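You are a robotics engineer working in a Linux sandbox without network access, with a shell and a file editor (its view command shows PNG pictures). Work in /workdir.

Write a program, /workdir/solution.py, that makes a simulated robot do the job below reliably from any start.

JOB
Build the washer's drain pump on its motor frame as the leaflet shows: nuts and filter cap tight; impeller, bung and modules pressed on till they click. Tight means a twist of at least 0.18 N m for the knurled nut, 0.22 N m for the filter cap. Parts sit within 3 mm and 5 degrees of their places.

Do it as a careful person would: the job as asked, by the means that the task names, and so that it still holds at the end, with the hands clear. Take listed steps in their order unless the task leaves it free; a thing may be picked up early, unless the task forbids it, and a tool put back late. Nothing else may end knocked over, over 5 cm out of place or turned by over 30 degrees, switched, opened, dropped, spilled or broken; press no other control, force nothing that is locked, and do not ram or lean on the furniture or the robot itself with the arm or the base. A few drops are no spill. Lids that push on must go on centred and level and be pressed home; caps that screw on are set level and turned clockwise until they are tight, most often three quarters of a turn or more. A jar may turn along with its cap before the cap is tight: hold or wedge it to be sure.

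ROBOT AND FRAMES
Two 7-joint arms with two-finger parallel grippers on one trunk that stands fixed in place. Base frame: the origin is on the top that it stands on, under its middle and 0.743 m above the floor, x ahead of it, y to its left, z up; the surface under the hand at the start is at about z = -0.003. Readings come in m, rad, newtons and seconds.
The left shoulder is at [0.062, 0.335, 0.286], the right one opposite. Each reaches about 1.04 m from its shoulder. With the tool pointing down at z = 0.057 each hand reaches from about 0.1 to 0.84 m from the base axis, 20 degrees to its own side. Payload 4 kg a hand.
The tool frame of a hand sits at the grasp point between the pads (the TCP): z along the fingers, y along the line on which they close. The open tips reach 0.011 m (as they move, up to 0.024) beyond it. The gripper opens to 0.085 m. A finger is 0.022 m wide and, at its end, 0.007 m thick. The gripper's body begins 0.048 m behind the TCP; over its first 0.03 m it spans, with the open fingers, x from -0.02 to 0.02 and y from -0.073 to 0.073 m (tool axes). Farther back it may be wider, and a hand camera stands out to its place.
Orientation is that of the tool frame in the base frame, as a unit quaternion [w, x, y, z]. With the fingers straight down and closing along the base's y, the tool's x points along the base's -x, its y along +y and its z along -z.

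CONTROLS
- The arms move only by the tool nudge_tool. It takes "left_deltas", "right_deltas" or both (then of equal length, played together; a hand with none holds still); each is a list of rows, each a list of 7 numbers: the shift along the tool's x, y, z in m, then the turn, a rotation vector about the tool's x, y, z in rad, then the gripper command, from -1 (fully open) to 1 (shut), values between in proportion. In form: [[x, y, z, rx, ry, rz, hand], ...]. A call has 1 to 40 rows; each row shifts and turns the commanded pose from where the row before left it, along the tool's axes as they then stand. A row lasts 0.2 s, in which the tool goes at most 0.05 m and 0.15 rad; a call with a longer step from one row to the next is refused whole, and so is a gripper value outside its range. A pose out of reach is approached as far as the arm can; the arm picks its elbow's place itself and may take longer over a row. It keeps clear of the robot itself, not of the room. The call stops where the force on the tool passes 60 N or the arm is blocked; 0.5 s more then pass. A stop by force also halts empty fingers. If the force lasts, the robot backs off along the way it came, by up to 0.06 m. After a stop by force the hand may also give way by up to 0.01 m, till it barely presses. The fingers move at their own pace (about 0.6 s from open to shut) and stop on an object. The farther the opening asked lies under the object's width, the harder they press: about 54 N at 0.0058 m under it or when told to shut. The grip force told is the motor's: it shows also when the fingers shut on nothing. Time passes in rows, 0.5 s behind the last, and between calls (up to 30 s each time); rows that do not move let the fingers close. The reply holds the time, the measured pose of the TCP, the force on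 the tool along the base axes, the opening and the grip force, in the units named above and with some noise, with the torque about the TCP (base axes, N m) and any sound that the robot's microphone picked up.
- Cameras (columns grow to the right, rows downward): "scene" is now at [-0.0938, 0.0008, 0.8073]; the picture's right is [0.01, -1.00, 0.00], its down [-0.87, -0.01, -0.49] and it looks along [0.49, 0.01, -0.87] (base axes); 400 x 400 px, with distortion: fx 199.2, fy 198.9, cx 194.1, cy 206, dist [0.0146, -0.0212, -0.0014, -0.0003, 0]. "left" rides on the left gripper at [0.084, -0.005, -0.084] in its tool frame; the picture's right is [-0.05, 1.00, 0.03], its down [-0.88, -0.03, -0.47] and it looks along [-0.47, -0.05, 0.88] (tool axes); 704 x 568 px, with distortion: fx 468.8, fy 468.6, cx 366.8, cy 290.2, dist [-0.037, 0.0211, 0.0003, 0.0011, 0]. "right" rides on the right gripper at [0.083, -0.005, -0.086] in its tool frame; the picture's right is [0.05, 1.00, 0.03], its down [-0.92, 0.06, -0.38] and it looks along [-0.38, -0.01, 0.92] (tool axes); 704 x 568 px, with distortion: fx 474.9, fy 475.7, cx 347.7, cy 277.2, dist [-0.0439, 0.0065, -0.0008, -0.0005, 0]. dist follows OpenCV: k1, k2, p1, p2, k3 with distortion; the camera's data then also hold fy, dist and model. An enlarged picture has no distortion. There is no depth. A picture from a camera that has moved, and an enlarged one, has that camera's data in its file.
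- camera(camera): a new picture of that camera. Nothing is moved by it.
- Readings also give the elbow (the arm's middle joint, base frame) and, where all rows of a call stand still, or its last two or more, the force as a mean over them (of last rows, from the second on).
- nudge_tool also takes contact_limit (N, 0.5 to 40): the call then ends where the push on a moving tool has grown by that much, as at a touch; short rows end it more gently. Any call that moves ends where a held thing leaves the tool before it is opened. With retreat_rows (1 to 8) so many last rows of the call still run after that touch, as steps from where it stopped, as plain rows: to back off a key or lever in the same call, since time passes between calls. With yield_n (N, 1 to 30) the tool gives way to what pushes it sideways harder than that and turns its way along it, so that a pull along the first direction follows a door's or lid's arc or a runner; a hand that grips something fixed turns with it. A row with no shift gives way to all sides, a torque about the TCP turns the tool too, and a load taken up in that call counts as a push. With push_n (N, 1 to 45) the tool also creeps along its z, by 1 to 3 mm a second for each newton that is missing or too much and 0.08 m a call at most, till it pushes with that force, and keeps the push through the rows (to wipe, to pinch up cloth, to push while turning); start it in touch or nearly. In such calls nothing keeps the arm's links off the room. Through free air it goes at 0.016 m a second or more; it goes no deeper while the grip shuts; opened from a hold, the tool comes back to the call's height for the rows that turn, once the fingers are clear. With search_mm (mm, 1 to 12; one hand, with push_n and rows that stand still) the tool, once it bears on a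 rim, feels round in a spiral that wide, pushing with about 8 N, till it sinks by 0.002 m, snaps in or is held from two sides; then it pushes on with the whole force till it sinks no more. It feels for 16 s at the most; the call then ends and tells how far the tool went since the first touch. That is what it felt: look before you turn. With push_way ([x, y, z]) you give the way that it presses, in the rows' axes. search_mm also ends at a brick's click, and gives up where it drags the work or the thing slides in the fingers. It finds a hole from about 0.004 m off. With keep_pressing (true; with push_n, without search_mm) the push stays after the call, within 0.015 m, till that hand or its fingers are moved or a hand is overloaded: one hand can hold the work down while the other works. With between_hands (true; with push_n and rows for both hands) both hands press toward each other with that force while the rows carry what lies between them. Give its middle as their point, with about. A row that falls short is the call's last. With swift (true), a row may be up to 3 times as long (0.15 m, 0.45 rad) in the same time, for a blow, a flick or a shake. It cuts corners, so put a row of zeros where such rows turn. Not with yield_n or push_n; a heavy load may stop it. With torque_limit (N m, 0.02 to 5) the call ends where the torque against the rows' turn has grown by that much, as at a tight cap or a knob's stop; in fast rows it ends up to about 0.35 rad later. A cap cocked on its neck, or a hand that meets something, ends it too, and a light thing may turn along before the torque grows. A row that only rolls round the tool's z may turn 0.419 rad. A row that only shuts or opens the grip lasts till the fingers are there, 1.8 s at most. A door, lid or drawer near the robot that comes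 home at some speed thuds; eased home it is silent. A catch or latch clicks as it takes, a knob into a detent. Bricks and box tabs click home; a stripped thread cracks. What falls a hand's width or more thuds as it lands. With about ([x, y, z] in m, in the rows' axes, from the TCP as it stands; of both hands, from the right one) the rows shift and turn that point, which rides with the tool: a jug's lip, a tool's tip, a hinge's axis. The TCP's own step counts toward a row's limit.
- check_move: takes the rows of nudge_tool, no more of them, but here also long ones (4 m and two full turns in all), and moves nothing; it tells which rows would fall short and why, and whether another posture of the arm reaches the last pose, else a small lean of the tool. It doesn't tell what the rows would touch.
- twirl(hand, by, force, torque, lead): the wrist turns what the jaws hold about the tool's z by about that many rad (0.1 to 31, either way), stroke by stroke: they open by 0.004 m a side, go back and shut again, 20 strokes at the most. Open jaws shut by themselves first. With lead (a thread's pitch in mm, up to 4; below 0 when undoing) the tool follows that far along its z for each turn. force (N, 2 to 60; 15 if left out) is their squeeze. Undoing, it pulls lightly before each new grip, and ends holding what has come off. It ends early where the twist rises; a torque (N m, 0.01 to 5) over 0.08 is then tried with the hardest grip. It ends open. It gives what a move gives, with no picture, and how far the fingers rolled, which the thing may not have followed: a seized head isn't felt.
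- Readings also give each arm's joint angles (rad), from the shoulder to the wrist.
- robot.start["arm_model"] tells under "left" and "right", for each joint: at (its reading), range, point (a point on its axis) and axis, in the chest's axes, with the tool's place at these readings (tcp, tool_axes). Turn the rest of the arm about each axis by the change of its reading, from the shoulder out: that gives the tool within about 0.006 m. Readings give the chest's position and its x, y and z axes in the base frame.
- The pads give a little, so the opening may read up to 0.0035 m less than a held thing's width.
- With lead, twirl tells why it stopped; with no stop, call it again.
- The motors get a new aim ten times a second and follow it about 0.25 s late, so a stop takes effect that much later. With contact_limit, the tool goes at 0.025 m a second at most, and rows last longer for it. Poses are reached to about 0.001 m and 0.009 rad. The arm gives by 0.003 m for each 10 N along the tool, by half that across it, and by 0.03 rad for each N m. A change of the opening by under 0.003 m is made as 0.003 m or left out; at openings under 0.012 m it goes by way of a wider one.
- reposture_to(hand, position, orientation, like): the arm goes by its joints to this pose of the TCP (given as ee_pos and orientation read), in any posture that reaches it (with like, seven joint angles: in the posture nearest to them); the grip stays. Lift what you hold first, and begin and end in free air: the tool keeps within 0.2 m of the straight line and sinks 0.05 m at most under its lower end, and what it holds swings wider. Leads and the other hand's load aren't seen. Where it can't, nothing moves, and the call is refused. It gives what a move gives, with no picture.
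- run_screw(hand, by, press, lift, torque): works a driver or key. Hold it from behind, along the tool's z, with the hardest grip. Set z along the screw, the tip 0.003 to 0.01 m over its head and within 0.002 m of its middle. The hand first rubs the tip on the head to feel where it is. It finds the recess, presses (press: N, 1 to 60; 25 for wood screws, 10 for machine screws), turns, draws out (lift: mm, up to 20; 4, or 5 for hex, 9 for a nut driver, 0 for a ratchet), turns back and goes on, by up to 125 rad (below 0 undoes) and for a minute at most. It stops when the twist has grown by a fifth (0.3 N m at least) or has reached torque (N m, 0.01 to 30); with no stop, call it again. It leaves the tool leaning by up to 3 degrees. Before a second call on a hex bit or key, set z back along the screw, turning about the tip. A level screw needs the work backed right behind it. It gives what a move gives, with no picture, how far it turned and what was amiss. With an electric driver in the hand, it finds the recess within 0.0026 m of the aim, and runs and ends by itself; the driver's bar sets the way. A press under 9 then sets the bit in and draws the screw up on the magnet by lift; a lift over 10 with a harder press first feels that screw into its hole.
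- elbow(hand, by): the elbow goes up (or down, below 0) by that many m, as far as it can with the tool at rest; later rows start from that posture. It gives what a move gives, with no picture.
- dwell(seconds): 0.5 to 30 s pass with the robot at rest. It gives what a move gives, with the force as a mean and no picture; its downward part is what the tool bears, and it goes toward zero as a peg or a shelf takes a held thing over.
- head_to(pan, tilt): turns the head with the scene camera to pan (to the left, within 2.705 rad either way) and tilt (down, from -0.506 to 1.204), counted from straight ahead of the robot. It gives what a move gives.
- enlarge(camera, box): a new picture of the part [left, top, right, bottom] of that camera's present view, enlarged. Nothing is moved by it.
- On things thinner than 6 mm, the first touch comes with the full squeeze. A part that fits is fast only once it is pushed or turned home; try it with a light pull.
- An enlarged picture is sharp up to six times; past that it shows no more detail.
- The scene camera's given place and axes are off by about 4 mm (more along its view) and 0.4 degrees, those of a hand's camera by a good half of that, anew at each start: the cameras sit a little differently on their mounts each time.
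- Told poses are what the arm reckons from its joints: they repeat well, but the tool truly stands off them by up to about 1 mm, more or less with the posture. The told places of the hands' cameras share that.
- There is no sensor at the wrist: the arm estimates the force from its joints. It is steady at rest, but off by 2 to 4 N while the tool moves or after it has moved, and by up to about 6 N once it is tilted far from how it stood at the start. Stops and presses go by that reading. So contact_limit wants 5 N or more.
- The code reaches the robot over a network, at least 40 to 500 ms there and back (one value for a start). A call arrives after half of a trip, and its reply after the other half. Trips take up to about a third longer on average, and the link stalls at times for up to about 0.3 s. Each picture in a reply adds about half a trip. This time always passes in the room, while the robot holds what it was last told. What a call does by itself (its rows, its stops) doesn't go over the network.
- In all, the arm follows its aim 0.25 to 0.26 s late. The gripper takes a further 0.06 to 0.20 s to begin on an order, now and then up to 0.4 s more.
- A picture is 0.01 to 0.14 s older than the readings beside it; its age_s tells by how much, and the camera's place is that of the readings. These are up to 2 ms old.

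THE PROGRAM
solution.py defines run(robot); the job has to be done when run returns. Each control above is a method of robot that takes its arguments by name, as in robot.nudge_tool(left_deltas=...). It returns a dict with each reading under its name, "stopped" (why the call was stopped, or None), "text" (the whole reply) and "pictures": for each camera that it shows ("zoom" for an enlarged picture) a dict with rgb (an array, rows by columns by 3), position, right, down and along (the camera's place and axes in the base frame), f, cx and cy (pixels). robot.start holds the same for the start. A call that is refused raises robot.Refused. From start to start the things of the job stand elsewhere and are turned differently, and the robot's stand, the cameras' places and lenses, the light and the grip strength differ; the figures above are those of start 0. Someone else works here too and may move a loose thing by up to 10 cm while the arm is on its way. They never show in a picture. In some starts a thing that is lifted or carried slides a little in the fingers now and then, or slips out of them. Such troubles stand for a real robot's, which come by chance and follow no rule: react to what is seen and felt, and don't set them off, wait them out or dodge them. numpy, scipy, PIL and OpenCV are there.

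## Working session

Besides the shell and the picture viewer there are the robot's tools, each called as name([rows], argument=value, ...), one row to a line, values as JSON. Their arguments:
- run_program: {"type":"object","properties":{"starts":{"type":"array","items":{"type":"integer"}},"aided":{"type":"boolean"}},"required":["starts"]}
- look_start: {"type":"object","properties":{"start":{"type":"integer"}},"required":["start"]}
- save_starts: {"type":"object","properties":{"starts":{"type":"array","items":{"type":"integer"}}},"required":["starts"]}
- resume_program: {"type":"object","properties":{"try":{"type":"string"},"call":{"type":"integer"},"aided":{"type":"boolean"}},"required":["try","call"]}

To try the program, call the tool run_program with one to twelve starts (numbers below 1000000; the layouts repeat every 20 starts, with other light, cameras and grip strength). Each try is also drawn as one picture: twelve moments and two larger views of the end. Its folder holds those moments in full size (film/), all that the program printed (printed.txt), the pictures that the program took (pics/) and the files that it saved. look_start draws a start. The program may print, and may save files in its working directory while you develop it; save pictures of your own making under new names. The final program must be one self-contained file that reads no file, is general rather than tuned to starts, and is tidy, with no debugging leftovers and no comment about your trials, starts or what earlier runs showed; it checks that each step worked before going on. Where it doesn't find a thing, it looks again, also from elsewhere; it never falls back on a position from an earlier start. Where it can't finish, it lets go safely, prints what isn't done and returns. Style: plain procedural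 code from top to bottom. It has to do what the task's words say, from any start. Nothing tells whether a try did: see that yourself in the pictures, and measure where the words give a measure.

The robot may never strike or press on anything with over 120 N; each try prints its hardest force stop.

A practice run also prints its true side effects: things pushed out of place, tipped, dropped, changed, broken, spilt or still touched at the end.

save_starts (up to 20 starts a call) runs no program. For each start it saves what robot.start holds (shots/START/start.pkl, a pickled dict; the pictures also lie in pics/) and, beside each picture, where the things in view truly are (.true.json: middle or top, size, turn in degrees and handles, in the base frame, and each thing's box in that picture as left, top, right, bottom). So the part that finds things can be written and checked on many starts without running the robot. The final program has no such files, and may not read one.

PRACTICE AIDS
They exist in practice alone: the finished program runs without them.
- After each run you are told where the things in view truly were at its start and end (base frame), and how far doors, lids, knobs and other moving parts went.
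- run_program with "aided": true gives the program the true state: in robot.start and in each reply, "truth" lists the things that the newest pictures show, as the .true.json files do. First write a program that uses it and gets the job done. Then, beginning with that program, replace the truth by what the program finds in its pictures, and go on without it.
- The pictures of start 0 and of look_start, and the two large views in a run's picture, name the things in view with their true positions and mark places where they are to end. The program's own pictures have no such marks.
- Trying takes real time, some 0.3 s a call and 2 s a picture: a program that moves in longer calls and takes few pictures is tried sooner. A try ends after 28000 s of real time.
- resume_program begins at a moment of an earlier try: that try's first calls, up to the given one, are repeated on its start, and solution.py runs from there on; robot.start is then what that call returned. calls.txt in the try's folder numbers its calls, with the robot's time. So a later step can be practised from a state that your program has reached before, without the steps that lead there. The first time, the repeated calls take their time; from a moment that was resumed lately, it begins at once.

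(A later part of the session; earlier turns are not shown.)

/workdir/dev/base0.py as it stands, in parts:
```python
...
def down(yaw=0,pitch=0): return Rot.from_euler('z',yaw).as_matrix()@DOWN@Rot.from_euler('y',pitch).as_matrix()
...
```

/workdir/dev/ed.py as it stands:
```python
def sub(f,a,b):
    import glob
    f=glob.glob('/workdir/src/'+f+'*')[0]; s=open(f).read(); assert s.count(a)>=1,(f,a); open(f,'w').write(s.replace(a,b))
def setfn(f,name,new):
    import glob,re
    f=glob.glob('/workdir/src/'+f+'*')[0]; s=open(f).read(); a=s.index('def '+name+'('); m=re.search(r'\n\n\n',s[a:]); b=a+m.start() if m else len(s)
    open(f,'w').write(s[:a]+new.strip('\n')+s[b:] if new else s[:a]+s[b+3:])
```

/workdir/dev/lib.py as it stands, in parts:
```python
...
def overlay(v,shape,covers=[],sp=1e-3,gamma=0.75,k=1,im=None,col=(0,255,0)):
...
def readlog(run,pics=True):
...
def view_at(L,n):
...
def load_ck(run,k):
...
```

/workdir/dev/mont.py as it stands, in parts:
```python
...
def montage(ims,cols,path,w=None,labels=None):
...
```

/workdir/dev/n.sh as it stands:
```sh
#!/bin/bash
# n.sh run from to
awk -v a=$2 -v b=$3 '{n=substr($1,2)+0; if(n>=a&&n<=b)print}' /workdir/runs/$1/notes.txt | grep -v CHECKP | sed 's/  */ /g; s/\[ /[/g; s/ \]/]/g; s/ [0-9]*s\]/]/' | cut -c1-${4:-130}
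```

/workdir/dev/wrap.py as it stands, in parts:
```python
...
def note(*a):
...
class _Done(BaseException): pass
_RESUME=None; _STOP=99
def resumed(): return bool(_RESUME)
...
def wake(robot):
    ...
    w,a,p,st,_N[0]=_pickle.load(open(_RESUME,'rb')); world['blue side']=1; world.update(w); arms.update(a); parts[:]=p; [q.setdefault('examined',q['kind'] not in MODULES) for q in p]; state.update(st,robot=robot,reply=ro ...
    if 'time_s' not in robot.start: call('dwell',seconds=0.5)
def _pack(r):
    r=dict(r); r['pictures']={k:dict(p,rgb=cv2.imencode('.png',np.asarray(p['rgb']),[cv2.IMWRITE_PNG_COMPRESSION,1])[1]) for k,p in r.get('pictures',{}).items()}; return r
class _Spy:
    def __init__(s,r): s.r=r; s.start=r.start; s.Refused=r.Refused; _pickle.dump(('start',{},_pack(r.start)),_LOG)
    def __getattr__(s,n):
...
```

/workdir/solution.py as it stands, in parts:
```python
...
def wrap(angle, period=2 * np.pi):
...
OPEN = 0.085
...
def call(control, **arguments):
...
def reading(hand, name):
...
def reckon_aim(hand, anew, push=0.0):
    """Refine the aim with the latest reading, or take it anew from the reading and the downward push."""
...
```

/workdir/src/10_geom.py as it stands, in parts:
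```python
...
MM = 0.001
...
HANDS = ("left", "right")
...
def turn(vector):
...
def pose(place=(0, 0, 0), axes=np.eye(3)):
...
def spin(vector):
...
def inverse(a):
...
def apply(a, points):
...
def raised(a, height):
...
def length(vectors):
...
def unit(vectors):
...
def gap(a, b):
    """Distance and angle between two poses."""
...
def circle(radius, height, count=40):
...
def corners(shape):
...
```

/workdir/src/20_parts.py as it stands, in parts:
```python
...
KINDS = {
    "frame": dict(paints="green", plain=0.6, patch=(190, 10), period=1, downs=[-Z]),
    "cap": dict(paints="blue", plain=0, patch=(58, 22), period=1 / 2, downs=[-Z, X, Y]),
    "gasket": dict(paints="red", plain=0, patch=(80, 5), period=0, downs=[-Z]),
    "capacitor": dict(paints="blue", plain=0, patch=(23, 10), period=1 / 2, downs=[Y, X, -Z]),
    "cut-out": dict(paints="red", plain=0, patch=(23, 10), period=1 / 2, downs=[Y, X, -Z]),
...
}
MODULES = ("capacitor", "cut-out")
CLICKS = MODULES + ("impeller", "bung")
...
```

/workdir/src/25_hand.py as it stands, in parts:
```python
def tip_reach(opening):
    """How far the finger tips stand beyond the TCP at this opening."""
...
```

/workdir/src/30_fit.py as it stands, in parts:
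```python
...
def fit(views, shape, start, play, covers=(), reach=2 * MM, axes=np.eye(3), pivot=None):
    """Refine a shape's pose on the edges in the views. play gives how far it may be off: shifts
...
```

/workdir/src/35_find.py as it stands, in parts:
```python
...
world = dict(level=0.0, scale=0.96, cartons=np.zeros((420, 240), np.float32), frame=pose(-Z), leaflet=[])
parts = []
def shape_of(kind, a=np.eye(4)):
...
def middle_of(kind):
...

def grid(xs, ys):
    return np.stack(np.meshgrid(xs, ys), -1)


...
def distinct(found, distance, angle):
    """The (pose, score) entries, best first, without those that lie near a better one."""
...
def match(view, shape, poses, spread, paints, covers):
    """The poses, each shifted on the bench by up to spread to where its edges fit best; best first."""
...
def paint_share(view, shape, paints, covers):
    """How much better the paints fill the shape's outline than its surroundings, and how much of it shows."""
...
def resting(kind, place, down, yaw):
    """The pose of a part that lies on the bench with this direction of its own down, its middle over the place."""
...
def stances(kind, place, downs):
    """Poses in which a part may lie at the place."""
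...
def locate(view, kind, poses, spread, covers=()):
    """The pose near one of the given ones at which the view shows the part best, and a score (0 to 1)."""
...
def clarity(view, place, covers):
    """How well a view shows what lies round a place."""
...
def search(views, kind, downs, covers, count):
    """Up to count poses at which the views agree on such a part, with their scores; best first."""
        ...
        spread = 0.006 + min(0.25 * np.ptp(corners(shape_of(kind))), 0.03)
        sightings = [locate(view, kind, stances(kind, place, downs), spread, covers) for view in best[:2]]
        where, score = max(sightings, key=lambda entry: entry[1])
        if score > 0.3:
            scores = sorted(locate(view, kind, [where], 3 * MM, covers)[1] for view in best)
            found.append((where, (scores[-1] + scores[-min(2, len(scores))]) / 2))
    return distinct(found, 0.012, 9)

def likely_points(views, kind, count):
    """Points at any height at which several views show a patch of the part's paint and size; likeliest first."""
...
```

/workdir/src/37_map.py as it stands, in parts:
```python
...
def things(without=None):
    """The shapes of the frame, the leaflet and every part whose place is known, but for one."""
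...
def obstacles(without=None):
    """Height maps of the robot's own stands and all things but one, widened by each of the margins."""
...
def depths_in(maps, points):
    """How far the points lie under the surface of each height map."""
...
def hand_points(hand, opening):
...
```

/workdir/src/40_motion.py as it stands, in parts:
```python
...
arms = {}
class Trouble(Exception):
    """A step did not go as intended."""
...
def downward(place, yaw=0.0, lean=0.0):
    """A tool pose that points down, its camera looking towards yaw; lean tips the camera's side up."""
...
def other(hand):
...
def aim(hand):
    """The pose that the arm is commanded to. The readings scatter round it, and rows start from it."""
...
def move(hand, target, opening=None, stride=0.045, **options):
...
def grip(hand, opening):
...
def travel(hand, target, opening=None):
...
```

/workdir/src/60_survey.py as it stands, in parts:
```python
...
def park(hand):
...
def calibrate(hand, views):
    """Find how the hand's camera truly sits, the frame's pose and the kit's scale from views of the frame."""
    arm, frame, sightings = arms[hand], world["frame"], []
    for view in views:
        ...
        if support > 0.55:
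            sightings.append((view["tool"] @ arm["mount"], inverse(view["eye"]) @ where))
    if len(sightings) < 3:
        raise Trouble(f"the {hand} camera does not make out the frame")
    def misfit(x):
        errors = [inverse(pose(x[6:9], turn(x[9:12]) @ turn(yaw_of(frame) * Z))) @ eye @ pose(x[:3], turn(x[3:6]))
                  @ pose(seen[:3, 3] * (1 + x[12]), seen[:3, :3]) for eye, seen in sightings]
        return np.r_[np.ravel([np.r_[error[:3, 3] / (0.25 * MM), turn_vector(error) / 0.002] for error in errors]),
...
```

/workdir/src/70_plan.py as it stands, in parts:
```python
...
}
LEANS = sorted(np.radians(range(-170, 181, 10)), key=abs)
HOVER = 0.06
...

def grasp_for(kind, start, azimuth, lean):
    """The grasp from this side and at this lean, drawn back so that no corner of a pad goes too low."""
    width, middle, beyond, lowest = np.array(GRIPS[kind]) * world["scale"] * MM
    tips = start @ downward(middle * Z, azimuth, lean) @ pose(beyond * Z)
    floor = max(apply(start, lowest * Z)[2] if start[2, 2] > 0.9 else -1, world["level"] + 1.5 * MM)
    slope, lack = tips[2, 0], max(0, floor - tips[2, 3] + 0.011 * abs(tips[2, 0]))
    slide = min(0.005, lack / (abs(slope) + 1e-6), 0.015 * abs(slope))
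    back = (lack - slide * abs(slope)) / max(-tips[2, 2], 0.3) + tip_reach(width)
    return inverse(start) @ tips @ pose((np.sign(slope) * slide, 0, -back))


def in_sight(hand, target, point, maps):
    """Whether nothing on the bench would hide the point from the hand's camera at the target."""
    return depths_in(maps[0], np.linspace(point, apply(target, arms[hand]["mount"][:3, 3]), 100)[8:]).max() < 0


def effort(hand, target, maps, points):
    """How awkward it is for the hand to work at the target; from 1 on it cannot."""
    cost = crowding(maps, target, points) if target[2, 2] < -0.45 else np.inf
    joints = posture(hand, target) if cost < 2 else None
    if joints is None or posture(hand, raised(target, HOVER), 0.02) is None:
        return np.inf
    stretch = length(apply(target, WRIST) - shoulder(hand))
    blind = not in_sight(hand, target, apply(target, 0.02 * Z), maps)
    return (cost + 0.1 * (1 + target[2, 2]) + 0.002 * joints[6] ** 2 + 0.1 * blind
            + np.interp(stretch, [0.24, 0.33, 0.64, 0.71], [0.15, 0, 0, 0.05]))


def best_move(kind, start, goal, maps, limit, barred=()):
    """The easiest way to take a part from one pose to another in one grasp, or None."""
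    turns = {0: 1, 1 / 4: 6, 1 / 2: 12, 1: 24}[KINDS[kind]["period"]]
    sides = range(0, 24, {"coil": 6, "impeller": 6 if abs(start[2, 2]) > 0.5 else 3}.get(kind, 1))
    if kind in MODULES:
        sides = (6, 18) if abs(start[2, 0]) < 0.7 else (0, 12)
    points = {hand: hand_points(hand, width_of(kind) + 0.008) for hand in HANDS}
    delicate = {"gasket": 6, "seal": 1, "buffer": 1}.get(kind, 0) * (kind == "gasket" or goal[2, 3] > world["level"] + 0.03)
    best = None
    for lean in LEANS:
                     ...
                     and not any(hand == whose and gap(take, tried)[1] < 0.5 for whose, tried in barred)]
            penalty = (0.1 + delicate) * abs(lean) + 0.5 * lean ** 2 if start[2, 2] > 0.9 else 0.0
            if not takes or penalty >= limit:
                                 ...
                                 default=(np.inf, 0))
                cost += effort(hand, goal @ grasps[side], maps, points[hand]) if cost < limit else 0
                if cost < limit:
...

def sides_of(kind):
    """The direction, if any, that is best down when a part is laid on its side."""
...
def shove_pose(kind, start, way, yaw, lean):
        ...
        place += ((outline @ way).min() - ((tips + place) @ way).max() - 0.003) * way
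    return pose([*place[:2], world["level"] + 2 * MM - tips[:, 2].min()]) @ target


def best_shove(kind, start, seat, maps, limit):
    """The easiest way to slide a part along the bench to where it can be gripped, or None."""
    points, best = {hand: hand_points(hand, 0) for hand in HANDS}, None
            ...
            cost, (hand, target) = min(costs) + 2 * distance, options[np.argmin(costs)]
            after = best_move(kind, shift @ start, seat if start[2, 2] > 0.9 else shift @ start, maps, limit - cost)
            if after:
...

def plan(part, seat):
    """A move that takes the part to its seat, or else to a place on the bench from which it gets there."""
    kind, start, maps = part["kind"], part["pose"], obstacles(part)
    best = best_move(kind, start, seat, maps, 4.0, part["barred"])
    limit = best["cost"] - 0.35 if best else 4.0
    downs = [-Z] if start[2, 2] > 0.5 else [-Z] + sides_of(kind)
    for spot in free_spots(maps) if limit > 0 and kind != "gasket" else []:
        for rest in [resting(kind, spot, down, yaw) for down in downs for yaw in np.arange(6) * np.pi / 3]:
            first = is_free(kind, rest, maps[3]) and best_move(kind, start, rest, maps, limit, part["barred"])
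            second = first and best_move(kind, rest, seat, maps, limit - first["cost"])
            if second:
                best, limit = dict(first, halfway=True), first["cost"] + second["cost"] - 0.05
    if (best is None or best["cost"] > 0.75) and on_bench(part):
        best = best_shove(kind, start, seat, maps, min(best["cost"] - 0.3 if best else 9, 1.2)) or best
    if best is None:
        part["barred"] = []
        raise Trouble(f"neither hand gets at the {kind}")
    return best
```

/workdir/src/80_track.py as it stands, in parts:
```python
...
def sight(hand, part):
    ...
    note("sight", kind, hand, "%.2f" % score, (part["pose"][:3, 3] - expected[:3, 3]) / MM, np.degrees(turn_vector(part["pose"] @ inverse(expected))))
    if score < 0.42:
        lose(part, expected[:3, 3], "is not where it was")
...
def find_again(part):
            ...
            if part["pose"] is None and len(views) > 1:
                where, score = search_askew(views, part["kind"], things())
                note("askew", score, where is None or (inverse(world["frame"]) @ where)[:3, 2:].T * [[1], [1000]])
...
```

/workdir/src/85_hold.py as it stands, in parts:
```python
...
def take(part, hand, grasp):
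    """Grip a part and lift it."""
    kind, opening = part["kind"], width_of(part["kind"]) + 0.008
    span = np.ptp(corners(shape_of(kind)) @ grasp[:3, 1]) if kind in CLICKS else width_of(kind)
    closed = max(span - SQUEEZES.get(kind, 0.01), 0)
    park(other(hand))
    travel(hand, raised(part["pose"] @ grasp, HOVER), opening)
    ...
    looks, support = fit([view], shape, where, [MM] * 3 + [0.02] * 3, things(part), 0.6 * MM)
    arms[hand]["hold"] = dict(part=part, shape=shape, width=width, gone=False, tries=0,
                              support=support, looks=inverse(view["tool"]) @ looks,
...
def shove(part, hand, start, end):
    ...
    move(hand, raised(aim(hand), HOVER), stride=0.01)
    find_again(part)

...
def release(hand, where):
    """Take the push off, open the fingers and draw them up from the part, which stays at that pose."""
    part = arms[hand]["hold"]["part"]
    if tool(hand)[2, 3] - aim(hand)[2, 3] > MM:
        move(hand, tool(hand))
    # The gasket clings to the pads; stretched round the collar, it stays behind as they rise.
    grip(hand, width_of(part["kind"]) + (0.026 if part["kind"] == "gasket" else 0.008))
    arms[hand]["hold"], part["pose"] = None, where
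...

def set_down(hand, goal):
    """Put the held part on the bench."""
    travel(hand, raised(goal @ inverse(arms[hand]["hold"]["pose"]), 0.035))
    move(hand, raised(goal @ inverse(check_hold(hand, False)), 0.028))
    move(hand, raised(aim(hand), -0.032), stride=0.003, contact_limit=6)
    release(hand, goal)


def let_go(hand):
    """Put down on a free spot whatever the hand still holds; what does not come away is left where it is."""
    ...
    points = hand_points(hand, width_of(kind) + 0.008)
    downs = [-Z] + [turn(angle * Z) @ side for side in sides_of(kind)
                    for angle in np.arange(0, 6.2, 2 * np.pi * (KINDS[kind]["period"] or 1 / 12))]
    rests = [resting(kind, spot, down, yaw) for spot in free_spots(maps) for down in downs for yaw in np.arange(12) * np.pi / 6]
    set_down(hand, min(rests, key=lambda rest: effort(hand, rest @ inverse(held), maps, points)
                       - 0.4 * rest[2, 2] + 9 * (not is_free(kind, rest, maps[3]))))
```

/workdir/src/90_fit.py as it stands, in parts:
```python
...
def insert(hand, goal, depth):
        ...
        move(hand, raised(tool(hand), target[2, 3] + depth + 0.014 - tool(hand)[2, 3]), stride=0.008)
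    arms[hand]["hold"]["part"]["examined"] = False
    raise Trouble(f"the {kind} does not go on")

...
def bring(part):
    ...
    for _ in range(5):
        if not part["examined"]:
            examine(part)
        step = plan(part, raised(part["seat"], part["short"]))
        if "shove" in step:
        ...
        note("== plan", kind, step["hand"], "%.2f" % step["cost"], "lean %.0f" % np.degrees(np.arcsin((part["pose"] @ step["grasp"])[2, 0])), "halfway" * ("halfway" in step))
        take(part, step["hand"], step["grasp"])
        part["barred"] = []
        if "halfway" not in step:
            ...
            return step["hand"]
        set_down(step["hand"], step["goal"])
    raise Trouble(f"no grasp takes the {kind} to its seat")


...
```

```bash
cd /workdir && dev/n.sh 031_start9 975 1000 220; dev/n.sh 031_start9 780 838 150 | grep -E "pressed|seat|touched"; python dev/c.py 031_start9 984 994
```

```text
[975] gripped 22.3 of 21.9, 39 N, 0.89 [-0.41 -0.58 0.28] [-0.02 -0.25 -0.03]
[977] kept 0.80/0.87
[982] kept 0.81/0.87
[983] frame 0.78 [0.25 -0.38 -0.22]
[986] lowered [0.49 -0.25 3.63] [-1.3 1.6 0.5] True None
[987] kept 0.84/0.87
[988] push 14 {} [-4.6 -0.6 13.9] []
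[989] push 24 {} [-7.2 -2.5 24.2] []
[990] push 34 {} [-10.1 -4.6 35.] []
[991] push 45 {} [-12.9 -6.4 45.2] []
[993] kept 0.85/0.87
[994] frame 0.77 [0.06 -0.4 -0.27]
[997] lowered [-0.05 -0.37 3.9] [-0.9 0.7 2.6] True None
[998] kept 0.82/0.87
[999] push 14 {} [-3.6 -1.3 13.8] []
[1000] push 24 {} [-6.6 -3.5 23.2] []
[788] touched [0.14 0.12 16.05] [-1.4 0.8 1.2] 29.973045513485022
[789] pressed [0.94 3.22 1.35] [-2.7 -0.8 16.7] None
[790] pressed [0.04 0.12 -0.35] [-3.6 0. 19.4] None
[794] pic seat seal 0.67 [0.28 -0.5 4.31] 0.41
[800] pic seat seal 0.98 [-0.7 -0.04 -2.9] 0.45
984 r nudge 2 [ -8.9 -9.8 110.4] tilt 40 [-1.8 1.7 0.7] w22.3 
985 r nudge 2 [ -8.5 -9.6 105.6] tilt 40 [-2.6 2.2 -0.4] w22.3 
986 r nudge cont=8 7 [-8.9 -9.4 97.5] tilt 40 [-1.3 1.6 0.5] w22.3 stopped in row 7 (right hand): the force on the tool changed by as much as was asked; the 
988 r nudge push=14 8 [-9. -9.4 96.8] tilt 40 [-4.6 -0.6 13.9] w22.3 
989 r nudge push=24 8 [-9.2 -9.3 96.5] tilt 40 [-7.2 -2.5 24.2] w22.3 
990 r nudge push=34 8 [-9.4 -9.2 96.3] tilt 40 [-10.1 -4.6 35. ] w22.3 
991 r nudge push=45 8 [-9.6 -9. 96. ] tilt 41 [-12.9 -6.4 45.2] w22.3 
992 r nudge 6 [ -9.1 -9.2 108.1] tilt 40 [-0.7 2. 0.1] w22.3 
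```

```bash
cd /workdir && cat > dev/slips.py <<'E'
import sys,pickle,glob,re,os
import numpy as np
for d in sorted(glob.glob('runs/0[23]*')):
    if not os.path.exists(d+'/notes.txt') or int(d[5:8])<int(sys.argv[1]): continue
    t=open(d+'/notes.txt').read().split('\n')
    for i,l in enumerate(t):
        if 'slipped out' in l and not any('@@@@' in x for x in t[max(0,i-6):i]):
            g=[x for x in t[:i] if 'gripped' in x][-1:]
            f=[x for x in t[i:i+8] if 'found' in x or 'askew' in x][-1:]
            print(d[5:], re.sub(r'\s+',' ',l)[:50].replace('!!!! TROUBLE the',''), '|', g[0][:12] if g else '', '|', re.sub(r'\s+',' ',f[0])[-32:] if f else '')
E
python dev/slips.py 20
```

```text
022_start0 [275 418s]  seal slipped out of th | [267 406s] g | 2 -0.42 -0. ] 0.8555991345445018
022_start0 [595 1174s]  filter slipped out of | [591 1165s]  | 6 -0.31 -0. ] 0.8531091032379328
024_start40 [241 366s]  seal slipped out of th | [237 358s] g | 4 -0.48 -0. ] 0.7899651608089553
024_start41 [227 329s]  gasket slipped out of  | [218 318s] g | 3660841665082 [[-0.19 0.27 0.94]
024_start41 [288 412s]  gasket slipped out of  | [284 406s] g | 8299128708567 [[-0.21 0.31 0.93]
024_start43 [101 199s]  rotor slipped out of t | [93 186s] gr | 36 0.45 0.01] 0.7752308225633018
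024_start43 [119 240s]  rotor slipped out of t | [115 231s] g | 31 0.51 0.01] 0.5959182175713954
024_start49 [618 1238s]  cap slipped out of th | [610 1225s]  | 4 0.21 -0.01] 0.8067554741418621
024_start51 [214 393s]  gasket slipped out of  | [205 376s] g | ound no way there; nothing moved
024_start51 [284 510s]  gasket slipped out of  | [275 494s] g | 7727196340522 [[-0.16 0.31 0.94]
025_start41 [243 379s]  gasket slipped out of  | [239 373s] g | 6 0.34 -0.01] 0.9954344112566303
030_start43 [300 552s]  housing slipped out of | [292 537s] g | 4 -0.06 -0. ] 0.5200905244283036
030_start48 [297 582s]  impeller slipped out o | [289 564s] g | 491282533078 [[-0.63 -0.13 0.76]
030_start52 [133 245s]  coil slipped out of th | [125 230s] g | 1 -0.08 -0. ] 0.5692986696117028
030_start52 [179 350s]  coil slipped out of th | [171 332s] g |  -0.03 -0. ] 0.49352769765500376
030_start56 [185 366s]  coil slipped out of th | [177 350s] g | 7 0.42 -0.01] 0.6829127310957337
030_start57 [134 231s]  coil slipped out of th | [126 218s] g | 37 0.02 -0. ] 0.6296061677460546
030_start57 [256 495s]  coil slipped out of th | [252 486s] g | 9 -0.07 -0. ] 0.5920595592149103
030_start58 [571 1141s]  cap slipped out of th | [563 1129s]  |  -0.06 -0.01] 0.7833803254177337
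031_start5 [219 452s]  rotor slipped out of t | [211 438s] g | or [ 0.37 -0.06 0. ] 0.66 up 0.0
```

```bash
cd /workdir && cp -r src tmp/src_031 && python - <<'E'
import glob,re,collections,numpy as np
S=collections.defaultdict(list)
for f in glob.glob('runs/030_*/notes.txt')+glob.glob('runs/031_*/notes.txt'):
    for l in open(f):
        m=re.search(r'sight ([a-z-]+) \w+ (\d\.\d+)',l)
        if m and ('030' in f): S[m[1]].append(float(m[2]))
for k,v in S.items(): print(k,np.sort(v)[:9],np.median(v))
E
```

```text
rotor [0.76 0.87 0.87 0.9  0.91 0.91 0.91 0.92 0.92] 0.91
coil [0.11 0.36 0.37 0.44 0.45 0.46 0.47 0.48 0.62] 0.96
plate [0.03 0.1  0.81 0.82 0.83 0.84 0.84 0.85 0.86] 0.845
gasket [0.11 0.52 0.63 0.77 0.9  0.9  0.95 0.97 0.97] 0.97
seal [0.86 0.92 0.92 0.97 0.98 0.98 0.98 0.98 0.98] 0.98
impeller [0.77 0.86 0.92 0.96 0.96 0.97 0.97 0.97 0.97] 0.97
housing [0.46 0.51 0.54 0.55 0.56 0.58 0.61 0.62 0.62] 0.58
buffer [0.74 0.75 0.88 0.96 0.96 0.97 0.98 0.98 0.98] 0.98
nut [0.77 0.78 0.93 0.96 0.96 0.96 0.96 0.97 0.97] 0.97
filter [0.81 0.81 0.82 0.87 0.87 0.9  0.92 0.93 0.94] 0.9
cap [0.19 0.51 0.54 0.55 0.58 0.64 0.65 0.66 0.67] 0.68
capacitor [0.68 0.82 0.9  0.94 0.94 0.94 0.94 0.94 0.95] 0.96
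cut-out [0.69 0.71 0.88 0.89 0.89 0.89 0.9  0.93 0.94] 0.98
bung [0.78 0.79 0.82 0.85 0.87 0.88 0.93 0.96 0.99] 0.875
```

```bash
cd /workdir && cat > dev/t21.py <<'E'
exec(open('/workdir/dev/lib.py').read())
ims=[]
for run in ('030_start47','030_start50'):
    L=readlog(run)
    for kind,k in (('housing',7),('cap',13)):
        load_ck(run,k); part=parts[k]
        n=[int(l[1:].split()[0]) for l in open(f'/workdir/runs/{run}/notes.txt') if 'sight '+kind in l][0]
        v=view_at(L,n); where,score=locate(v,kind,[part['pose']],0.008,things(part))
        _,sup=fit([v],shape_of(kind),where,[1e-4]*6,things(part),0.4e-3)
        print(kind,score,sup,paint_share(v,shape_of(kind,where),KINDS[kind]['paints'],things(part)))
        ims.append(overlay(v,shape_of(kind,where),things(part)))
montage(ims,2,'/workdir/tmp/a.png',704)
E
python dev/t21.py
```

```text
housing 0.6158817029615864 0.623088618172141 (np.float64(0.3157300103828732), np.float64(0.9942857142857143))
cap 0.8988765696992702 0.895714797303463 (np.float64(0.9279842915034462), np.float64(0.9968847352024922))
housing 0.5817286986493316 0.583969541455313 (np.float64(0.4466985641938336), np.float64(0.9943181818181818))
cap 0.7884459653839735 0.7832469066241212 (np.float64(0.8444237927149467), np.float64(0.9969418960244648))
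```

View /workdir/tmp/a.png

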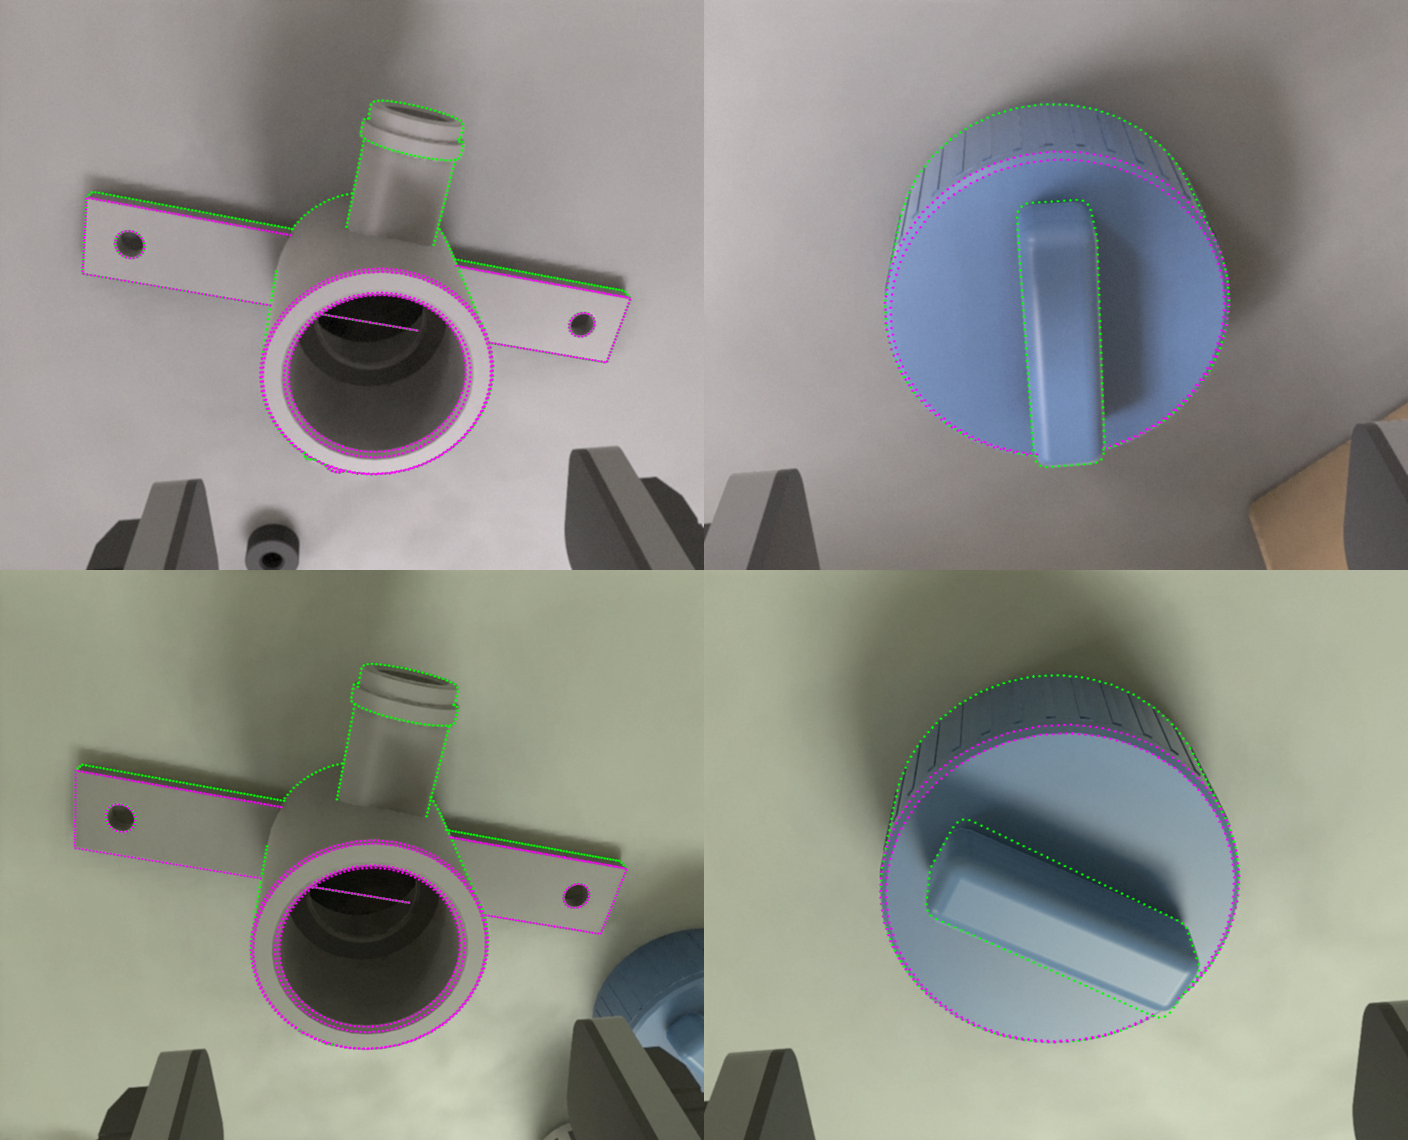

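```bash
cd /workdir && cat > tmp/e.py <<'E'
import sys; sys.path.insert(0,'/workdir/dev')
from ed import *
# ---- planning
sub('70','''def grasp_for(kind, start, azimuth, lean):''','''def jaws_for(kind, start):
    """How wide a part at this pose is between the jaws, and from which sides (in 24ths of a turn) they take it."""
    width, sides = GRIPS[kind][0], range(0, 24, 6 if KINDS[kind]["period"] == 1 / 4 else 1)
    if kind in MODULES:
        width, sides = (22, (6, 18)) if abs(start[2, 0]) < 0.7 else (15, (0, 12))
    elif kind == "impeller" and start[2, 2] < 0.5:
        width, sides = 23.6, range(3, 24, 6)
    elif kind == "plate" and start[2, 2] < -0.5:
        width, sides = 58, (0, 12)
    return width * world["scale"] * MM, sides


def grasp_for(kind, start, azimuth, lean):''')
setfn('70','grasp_for','''
def grasp_for(kind, start, azimuth, lean):
    """The grasp from this side and at this lean, drawn back so that no corner of a pad goes too low."""
    _, middle, beyond, lowest = np.array(GRIPS[kind]) * world["scale"] * MM
    tips = downward(middle * Z, azimuth, lean)
    if kind == "plate" and start[2, 2] < -0.5:
        # Held by its near end, the overturned plate can tip away from the hand.
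        tips[:3, 3] = np.array([-70 * np.sign(tips[0, 2]), 0, 4]) * world["scale"] * MM
    tips = start @ tips @ pose(beyond * Z)
    floor = max(apply(start, lowest * Z)[2] if start[2, 2] > 0.9 else -1, bottom_of(kind, start) + 1.5 * MM)
    slope, lack = tips[2, 0], max(0, floor - tips[2, 3] + 0.011 * abs(tips[2, 0]))
    slide = min(0.005, lack / (abs(slope) + 1e-6), 0.015 * abs(slope))
    back = (lack - slide * abs(slope)) / max(-tips[2, 2], 0.3) + tip_reach(jaws_for(kind, start)[0])
    return inverse(start) @ tips @ pose((np.sign(slope) * slide, 0, -back))


def leaving(kind, goal, grasp):
    """The tool's pose for leaving a part at the goal. On the bench a steep lean is eased:
    the part is let go on an edge, from which it tips onto its face."""
    target, points = goal @ grasp, corners(shape_of(kind, goal))
    lean = np.arctan2(target[2, 0], -target[2, 2])
    feet = points[points[:, 2] < world["level"] + 0.3 * MM]
    if abs(lean) < 0.45 or not len(feet):
        return target
    axis, middle = -np.sign(lean) * unit(target[:3, 1] * [1, 1, 0]), apply(goal, middle_of(kind))
    edge = feet[(feet @ np.cross(axis, Z)).argmax()]
    steepest = np.arctan2((edge - middle) @ np.cross(axis, Z), middle[2] - edge[2]) - 0.3
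    return pose(edge, turn(max(min(abs(lean) - 0.45, steepest), 0) * axis)) @ pose(-edge) @ target
''')
sub('70','''    sides = range(0, 24, {"coil": 6, "impeller": 6 if abs(start[2, 2]) > 0.5 else 3}.get(kind, 1))
    if kind in MODULES:
        sides = (6, 18) if abs(start[2, 0]) < 0.7 else (0, 12)
    points = {hand: hand_points(hand, width_of(kind) + 0.008) for hand in HANDS}
    delicate = {"gasket": 6, "seal": 1, "buffer": 1}.get(kind, 0) * (kind == "gasket" or goal[2, 3] > world["level"] + 0.03)
''','''    width, sides = jaws_for(kind, start)
    points = {hand: hand_points(hand, width + 0.008) for hand in HANDS}
    delicate = DELICATE.get(kind, 0) * (kind == "gasket" or bottom_of(kind, goal) > world["level"] + 0.03)
''')
sub('70','''penalty = (0.1 + delicate) * abs(lean) + 0.5 * lean ** 2 if start[2, 2] > 0.9 else 0.0''','''penalty = delicate * abs(lean) + (0.1 * abs(lean) + 0.5 * lean ** 2) * (start[2, 2] > 0.9)''')
sub('70','effort(hand, goal @ grasps[side], maps','effort(hand, leaving(kind, goal, grasps[side]), maps')
sub('70','''LEANS = sorted''','''DELICATE = {"gasket": 6, "seal": 1, "buffer": 1, "impeller": 1, "bung": 0.5}
LEANS = sorted''')
setfn('70','sides_of','')
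sub('70','''    return pose([*place[:2], world["level"] + 2 * MM - tips[:, 2].min()]) @ target''','''    return pose([*place[:2], outline[:, 2].min() + 2 * MM - tips[:, 2].min()]) @ target''')
sub('70','def best_shove(kind, start, seat, maps, limit):','def best_shove(kind, start, goal, maps, limit):')
sub('70','"""The easiest way to slide a part along the bench to where it can be gripped, or None."""','"""The easiest way to slide a part to where it can be taken to the goal (if any), or None."""')
sub('70','seat if start[2, 2] > 0.9 else shift @ start, maps','shift @ start if goal is None else goal, maps')
setfn('70','plan','''
def plan(part, seat):
    """A move that takes the part to its seat, or else to a place on the bench from which it gets there."""
    kind, start, maps = part["kind"], part["pose"], obstacles(part)
    best = best_move(kind, start, seat, maps, 4.0, part["barred"])
    limit, spots = best["cost"] - 0.35 if best else 4.0, free_spots(maps)
    astray = length((apply(start, middle_of(kind)) - spots)[:, :2]).min() > 0.04
    for rest in [resting(kind, spot, down, yaw) for down in KINDS[kind]["downs"] for spot in spots
                 for yaw in np.arange(6) * np.pi / 3 if kind != "gasket"]:
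        useful = limit > 0 and rest[2, 2] > start[2, 2] - 0.5 and is_free(kind, rest, maps[3])
        first = useful and best_move(kind, start, rest, maps, limit, part["barred"])
        if first:
            second = best_move(kind, rest, seat, maps, limit - first["cost"])
            # A part that is not yet upright gains by any move that turns it up or gives it room.
            gains = rest[2, 2] < 0.5 and (astray or rest[2, 2] > start[2, 2] + 0.5)
            cost = first["cost"] + min(second["cost"] if second else np.inf, 0.7 * (1 - rest[2, 2]) if gains else np.inf)
            if cost < limit:
                best, limit = dict(first, halfway=True), cost - 0.05
    if best is None or best["cost"] > 0.75:
        goal = best["goal"] if best else seat if start[2, 2] > 0.9 else None
        best = best_shove(kind, start, goal, maps, min(best["cost"] - 0.3 if best else 9, 1.2)) or best
    if best is None:
        part["barred"] = []
        lose(part, start[:3, 3], "lies where neither hand gets at it")
    return best
''')
sub('35','''def grid(xs, ys):''','''def size_of(kind):
    return length(np.ptp(corners(shape_of(kind)), axis=0))


def bottom_of(kind, a):
    return corners(shape_of(kind, a))[:, 2].min()


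def grid(xs, ys):''')
setfn('35','search_askew','''
def search_askew(views, kind, covers, guesses):
    """Poses and scores for a part that may lie on or against something, any way up."""
    shape, size, found = shape_of(kind), size_of(kind), []
    ways = [spin(tilt * axis) @ spin(yaw * Z) @ pose(-middle_of(kind)) for tilt in np.linspace(0, np.pi, 9)
            for axis in circle(1, 0, 1 + int(14 * np.sin(tilt))) for yaw in np.arange(0, 6 * KINDS[kind]["period"] + 0.1, 0.39)]
    for guess in guesses + list(likely_points(views, kind, 8)):
        clear = sorted(views, key=lambda view: -clarity(view, guess if guess.ndim == 1 else guess[:3, 3], covers))[:3]
        starts = [(guess, 0)] if guess.ndim == 2 else match(
            clear[0], shape, [pose(guess) @ way for way in ways], 0.003 + size / 8, KINDS[kind]["paints"], covers)
        for where, _ in starts[:5]:
            for reach in (2 * MM + size / 20, MM + size / 50):
                where, _ = fit(clear, shape, where, [8 * MM] * 3 + [0.3] * 3, covers, reach)
            scores = sorted(locate(view, kind, [where], MM, covers)[1] for view in clear)
            if bottom_of(kind, where) > world["level"] - 0.003:
                found.append((where, np.mean(scores[-2:]) - 0.05 + 0.02 * where[2, 2]))
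        if any(score > 0.75 * FAINT.get(kind, 1) for _, score in found):
            break
    return found


def sightings(views, kind):
    """Poses at which the views seem to show such a part, flat on the bench or else askew, with scores; best first."""
    covers = things()
    found = distinct([entry for down in KINDS[kind]["downs"] for entry in search(views, kind, [down], covers, 1)], 0.012, 0.5)
    if len(views) > 1 and not any(score > 0.85 for _, score in found):
        found += search_askew(views, kind, covers, [where for where, _ in found[:2]])
    return distinct(found, 0.015, 9)
''')
sub('35','''        sightings = [locate(view, kind, stances(kind, place, downs), spread, covers) for view in best[:2]]
        where, score = max(sightings, key=lambda entry: entry[1])
        if score > 0.3:
            scores = sorted(locate(view, kind, [where], 3 * MM, covers)[1] for view in best)
''','''        where, score = max((locate(view, kind, stances(kind, place, downs), spread, covers) for view in best[:2]),
                           key=lambda entry: entry[1])
        if score > 0.3:
            scores = sorted(locate(view, kind, [where], 3 * MM, covers)[1] for view in best)
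''')
sub('60','arm, frame, sightings = arms','arm, frame, pairs = arms'); sub('60','sightings.append','pairs.append'); sub('60','len(sightings)','len(pairs)'); sub('60','in sightings]','in pairs]')
sub('20','''MODULES = (''','''# The share of the outline that shows from near by, for the kinds whose edges are faint.
FAINT = {"housing": 0.65, "cap": 0.8, "plate": 0.9}
MODULES = (''')
# ---- tracking
setfn('80','on_bench','')
sub('80','if score < 0.42:','if score < 0.42 * FAINT.get(kind, 1):')
setfn('80','find_again','''
def views_round(point, distances, radius=None):
    """Views of a point from up to three sides: of the whole field, or of that radius round it."""
    views = []
    for yaw in (0.5 * np.pi, np.pi, -0.5 * np.pi, 0):
        hand = len(views) < 3 and visit(point, yaw + np.array([0, 0.5, -0.5]), (-0.05, 0.2, -0.3, 0.4), distances)
        if hand:
            views.append(look(hand, point[None] if radius else None, radius))
    return views


def find_again(part):
    """Look for a part round where it was last, then on the frame, then all over the bench."""
    kind, tried = part["kind"], []
    for place, distances in ((part["last"], (0.34, 0.28, 0.22)), (world["frame"][:3, 3], (0.24, 0.28)), (None, None)):
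        views = []
        for hand in HANDS if place is None else ():
            park(other(hand))
            views += sweep(hand)
        views = views or views_round(place + (depths_in(obstacles()[3], place[None])[0] + 0.01) * Z, distances)
        for where, score in sightings(views, kind)[:3] if views else ():
            middle = apply(where, middle_of(kind))
            note("seems", kind, middle * 1000, "%.2f" % score, "up %.1f" % where[2, 2])
            if score > 0.35 and all(length(middle - point) > 0.015 for point in tried):
                tried.append(middle)
                if examine(part, middle):
                    return
    raise Trouble(f"the {kind} was not found")
''')
setfn('80','examine','''
def examine(part, middle):
    """See from near by how a part lies and which of its ends is its foot. Returns whether it is there."""
    kind = part["kind"]
    part.update(pose=None, last=middle)
    views = views_round(middle, size_of(kind) / 2 + np.array([0.18, 0.25]), 0.04 + size_of(kind) / 2)
    found = sightings(views, kind) if views else []
    note("pic examined", kind, len(views), [("%.2f" % score, "up %.2f" % where[2, 2], "%.0f" % ((bottom_of(kind, where) - world["level"]) / MM)) for where, score in found[:2]])
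    if not found or found[0][1] < 0.55 * FAINT.get(kind, 1):
        return False
    part.update(pose=found[0][0], examined=True)
    if kind == "plate":
        part["pose"], _ = fit(views, shape_of(kind), part["pose"], [8 * MM] * 3 + [0.2] * 3, things(part), 6 * MM)
        _, collar = fit(views, shape_of(kind)[1:2], part["pose"], [0.2 * MM] * 3 + [0.002] * 3, things(part), 0.6 * MM)
        note("collar %.2f" % collar)
        if collar < 0.25:
            part["pose"] = part["pose"] @ pose(8 * MM * world["scale"] * Z, turn(np.pi * Y))
    if kind in CLICKS + ("coil",):
        flip = pose(2 * middle_of(kind), turn(np.pi * Y))
        marks = [foot_mark(part, way) for way in (np.eye(4), flip)]
        part["examined"] = marks != [None, None]
        here, there = (0.15 if mark is None else mark for mark in marks)
        if there > here:
            part["pose"] = part["pose"] @ flip
    return True
''')
sub('90','''        if not part["examined"]:
            examine(part)
''','''        if not (part["examined"] or examine(part, apply(part["pose"], middle_of(kind)))):
            find_again(part)
''')
sub('90','''        take(part, step["hand"], step["grasp"])
''','''        turned = part["pose"][2, 2] < 0.9
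        take(part, step["hand"], step["grasp"])
''')
sub('90','''        set_down(step["hand"], step["goal"])
''','''        set_down(step["hand"], step["goal"])
        part["examined"] &= not turned
''')
# ---- holding
sub('85','''    kind, opening = part["kind"], width_of(part["kind"]) + 0.008
    span = np.ptp(corners(shape_of(kind)) @ grasp[:3, 1]) if kind in CLICKS else width_of(kind)
    closed = max(span - SQUEEZES.get(kind, 0.01), 0)
''','''    kind, (span, _) = part["kind"], jaws_for(part["kind"], part["pose"])
    opening, closed = span + 0.008, span - SQUEEZES.get(kind, 0.01)
''')
setfn('85','set_down','''
def set_down(hand, goal):
    """Put the held part on the bench."""
    kind = arms[hand]["hold"]["part"]["kind"]
    travel(hand, raised(leaving(kind, goal, inverse(arms[hand]["hold"]["pose"])), 0.035))
    move(hand, raised(leaving(kind, goal, inverse(check_hold(hand, False))), 0.028))
    move(hand, raised(aim(hand), -0.032), stride=0.003, contact_limit=6)
    release(hand, goal)
''')
sub('85','''    downs = [-Z] + [turn(angle * Z) @ side for side in sides_of(kind)
                    for angle in np.arange(0, 6.2, 2 * np.pi * (KINDS[kind]["period"] or 1 / 12))]
''','''    downs = [turn(angle * Z) @ down for down in KINDS[kind]["downs"]
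             for angle in np.arange(0, 6.2, 7 if down[2] else 2 * np.pi * (KINDS[kind]["period"] or 1 / 12))]
''')
sub('85','''    set_down(hand, min(rests, key=lambda rest: effort(hand, rest @ inverse(held), maps, points)''','''    arms[hand]["hold"]["part"]["examined"] = False
    set_down(hand, min(rests, key=lambda rest: effort(hand, leaving(kind, rest, inverse(held)), maps, points)''')
E
python tmp/e.py && ./mk && cat dev/t17.py; grep -n "on_bench\|sides_of" src/*.py
```

```text
exec(open('dev/lib.py').read())
def one(run_,k):
    load_ck(run_,k); p=parts[k]; kind,place,entry,left=STEPS[k]; size=world['scale']*MM
    if p['pose'] is None: return
    t=time.time()
    try: s=plan(p,raised(world['frame']@pose(size*np.array(place)),size*(left-place[2])))
    except Trouble as e: print(run_,e); return
    print(run_,kind,s['hand'],'%.2f'%s['cost'],'halfway' in s,((s['goal']-p['pose'])[:2,3],s['shove'][0][:3,2],s['shove'][0][:3,3]-p['pose'][:3,3]) if 'shove' in s else '','%.0fs'%(time.time()-t))
for a in sys.argv[1:]:
    r,k=a.split(':'); one(r,int(k))
```

```bash
cd /workdir && cat > tmp/e.py <<'E'
import sys; sys.path.insert(0,'/workdir/dev')
from ed import *
sub('85','''    part = arms[hand]["hold"]["part"]
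    if tool''','''    part, span = arms[hand]["hold"]["part"], arms[hand]["hold"]["span"]
    if tool''')
sub('85','''grip(hand, width_of(part["kind"]) + (0.026''','''grip(hand, span + (0.026''')
sub('85','''shape=shape, width=width,''','''shape=shape, span=span, width=width,''')
sub('85','''hand_points(hand, width_of(kind) + 0.008)''','''hand_points(hand, arms[hand]["hold"]["span"] + 0.008)''')
E
python tmp/e.py; cat > dev/t22.py <<'E'
exec(open('dev/lib.py').read())
rng=np.random.default_rng(int(sys.argv[2]))
run_=sys.argv[1]
for k in map(int,sys.argv[3].split(',')):
    load_ck(run_,k); p=parts[k]; kind,place,entry,left=STEPS[k]; size=world['scale']*MM
    seat=raised(world['frame']@pose(size*np.array(place)),size*(left-place[2]))
    downs=[d for d in KINDS[kind]['downs'] if d[2]==0]+([Z] if kind not in('rotor','seal','buffer') else [])
    for d in downs:
        maps=obstacles(p)
        while True:
            p['pose']=resting(kind,np.r_[rng.uniform(.25,.55),rng.uniform(-.3,.3),0],d,rng.uniform(0,6.3))
            if is_free(kind,p['pose'],maps[1]): break
        t=time.time(); out=[]
        for _ in range(5):
            try: s=plan(p,seat)
            except Trouble as e: out.append(str(e)); break
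            if 'shove' in s: out.append('shove %.2f'%s['cost'])
            else:
                a=p['pose']@s['grasp']; b=leaving(kind,s['goal'],s['grasp']); L=lambda a:np.degrees(np.arctan2(a[2,0],-a[2,2]))
                out.append('%s %.2f %.0f>%.0f rock %.0f up %.0f'%(s['hand'][0],s['cost'],L(a),L(b),np.degrees(gap(b,s['goal']@s['grasp'])[1]),s['goal'][2,2]))
            p['pose']=s['goal']
            if 'halfway' not in s and 'shove' not in s: break
        print(kind,d.round(1),' | '.join(out),'%.0fs'%(time.time()-t),flush=True)
E
(python dev/t22.py 030_start47 1 0,1,3,5,6,7,8 > tmp/o1 2>&1 &) ; python dev/t22.py 030_start50 1 10,12,13,14,16; sleep 20; cat tmp/o1
```

```text
nut [0. 1. 0.] l 0.00 -0>-0 rock 0 up 0 | r 0.07 -40>50 rock 0 up 1 13s
nut [0. 0. 1.] l 0.06 50>-29 rock 11 up 0 | r 0.07 -40>50 rock 0 up 1 78s
filter [0. 1. 0.] l 0.04 -40>29 rock 21 up 1 | r 0.00 0>-0 rock 0 up 1 2s
filter [0. 0. 1.] r 0.03 30>-27 rock 32 up 0 | l 0.05 20>-49 rock 21 up 1 | r 0.00 0>0 rock 0 up 1 45s
cap [1. 0. 0.] l 0.07 -40>50 rock 0 up 1 0s
cap [0. 1. 0.] r 0.07 -40>50 rock 0 up 1 0s
cap [0. 0. 1.] r 0.07 -40>50 rock 0 up 0 | r 0.07 -50>40 rock 0 up 1 63s
capacitor [0. 1. 0.] l 0.26 40>-50 rock 0 up 1 0s
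capacitor [1. 0. 0.] r 0.01 -10>-10 rock 0 up 0 | l 0.05 40>-29 rock 21 up 1 | r 0.73 -30>-30 rock 0 up 1 23s
capacitor [0. 0. 1.] l 0.03 -20>28 rock 42 up 0 | l 0.26 40>-50 rock 0 up 1 9s
bung [0. 1. 0.] l 0.69 -40>50 rock 0 up 1 25s
bung [0. 0. 1.] l 0.03 40>-26 rock 24 up 0 | r 0.46 60>-30 rock 0 up 1 58s
rotor [0. 1. 0.] l 0.01 -20>-20 rock 0 up 0 | l 0.10 -40>49 rock 1 up 1 | l 0.00 -0>0 rock 0 up 1 32s
coil [0. 1. 0.] r 0.04 20>-41 rock 29 up 1 | l 0.10 -0>0 rock 0 up 1 10s
coil [0. 0. 1.] r 0.04 20>-42 rock 28 up 0 | r 0.34 60>-30 rock 0 up 1 10s
plate [0. 0. 1.] shove 0.08 | r 0.19 60>-55 rock 65 up 1 | r 0.00 0>0 rock 0 up 1 8s
seal [0. 1. 0.] l 0.02 10>-35 rock 45 up 1 | l 0.00 -0>0 rock 0 up 1 2s
impeller [0.7 0.7 0. ] l 0.03 -0>-0 rock 0 up 0 | l 0.05 40>-26 rock 24 up 1 | r 0.00 0>0 rock 0 up 1 4s
impeller [0. 0. 1.] l 0.05 50>-33 rock 7 up 0 | l 0.05 40>-26 rock 24 up 1 | r 0.00 0>0 rock 0 up 1 11s
housing [0. 0. 1.] shove 0.08 | shove 0.08 | shove 0.08 | shove 0.08 | shove 0.08 149s
buffer [0. 1. 0.] l 0.03 -20>26 rock 44 up 1 | l 0.00 -0>-0 rock 0 up 1 2s
```

```bash
cd /workdir && python - <<'E'
s=open('dev/wrap.py').read()
s=s.replace("""    if 'time_s' not in robot.start: call('dwell',seconds=0.5)
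""","""    if 'time_s' not in robot.start: call('dwell',seconds=0.5)
    if _LOST:
        for h in HANDS: reckon_aim(h,True); arms[h]['opening']=min(float(reading(h,'grip_width')),OPEN)
        [q for q in parts if not q['fitted']][0].update(pose=None,last=np.array([*_LOST,world['level']]),examined=False)
""").replace("_RESUME=None;","_RESUME=None; _LOST=None;")
open('dev/wrap.py','w').write(s)
E
./mk 4 031_start1/ck03.pkl; echo "_LOST=(0.5,0.18)" >> solution.py
```

```text
(no output)
```

resume_program(try="031_start1", call=346)

```text
start 1: the program ran to its end; ended at 1129 s after 241 calls; force stops 0; side effects: none; picture: runs/032_start1/film.png
truly, at the start (base frame, m): magnet rotor middle [0.215, -0.096, 0.022], turned -88.0 degrees; copper coil middle [0.717, -0.303, 0.005], turned 85.0 degrees; copper coil middle [0.409, 0.209, 0.005], turned 84.0 degrees; bearing plate middle [0.426, 0.344, 0.014], turned -88.0 degrees; shaft seal middle [0.302, 0.122, -0.003], turned -171.0 degrees; housing gasket middle [0.267, 0.35, -0.005]; pump housing middle [0.553, -0.228, 0.021], turned -91.0 degrees; rubber buffer middle [0.339, -0.111, -0.004], turned -176.0 degrees; rubber buffer middle [0.386, 0.038, -0.004], turned -23.0 degrees; lint filter middle [0.458, -0.358, 0.013], turned 115.0 degrees; impeller middle [0.483, 0.159, -0.001], turned 136.0 degrees; knurled nut middle [0.473, -0.294, -0.001], turned -116.0 degrees; knurled nut middle [0.239, -0.174, -0.001], turned -133.0 degrees; filter cap middle [0.37, -0.032, 0.012], turned 61.0 degrees; drain bung middle [0.309, 0.193, 0.001], turned -63.0 degrees; cut-out module middle [0.243, 0.167, -0.001], turned -96.0 degrees
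truly, at the end (base frame, m): 
Gave up, as the plate is not between the fingers. Not fitted: plate, gasket, seal, impeller, housing, buffer, buffer, nut, nut, filter, cap, capacitor, cut-out, bung
```

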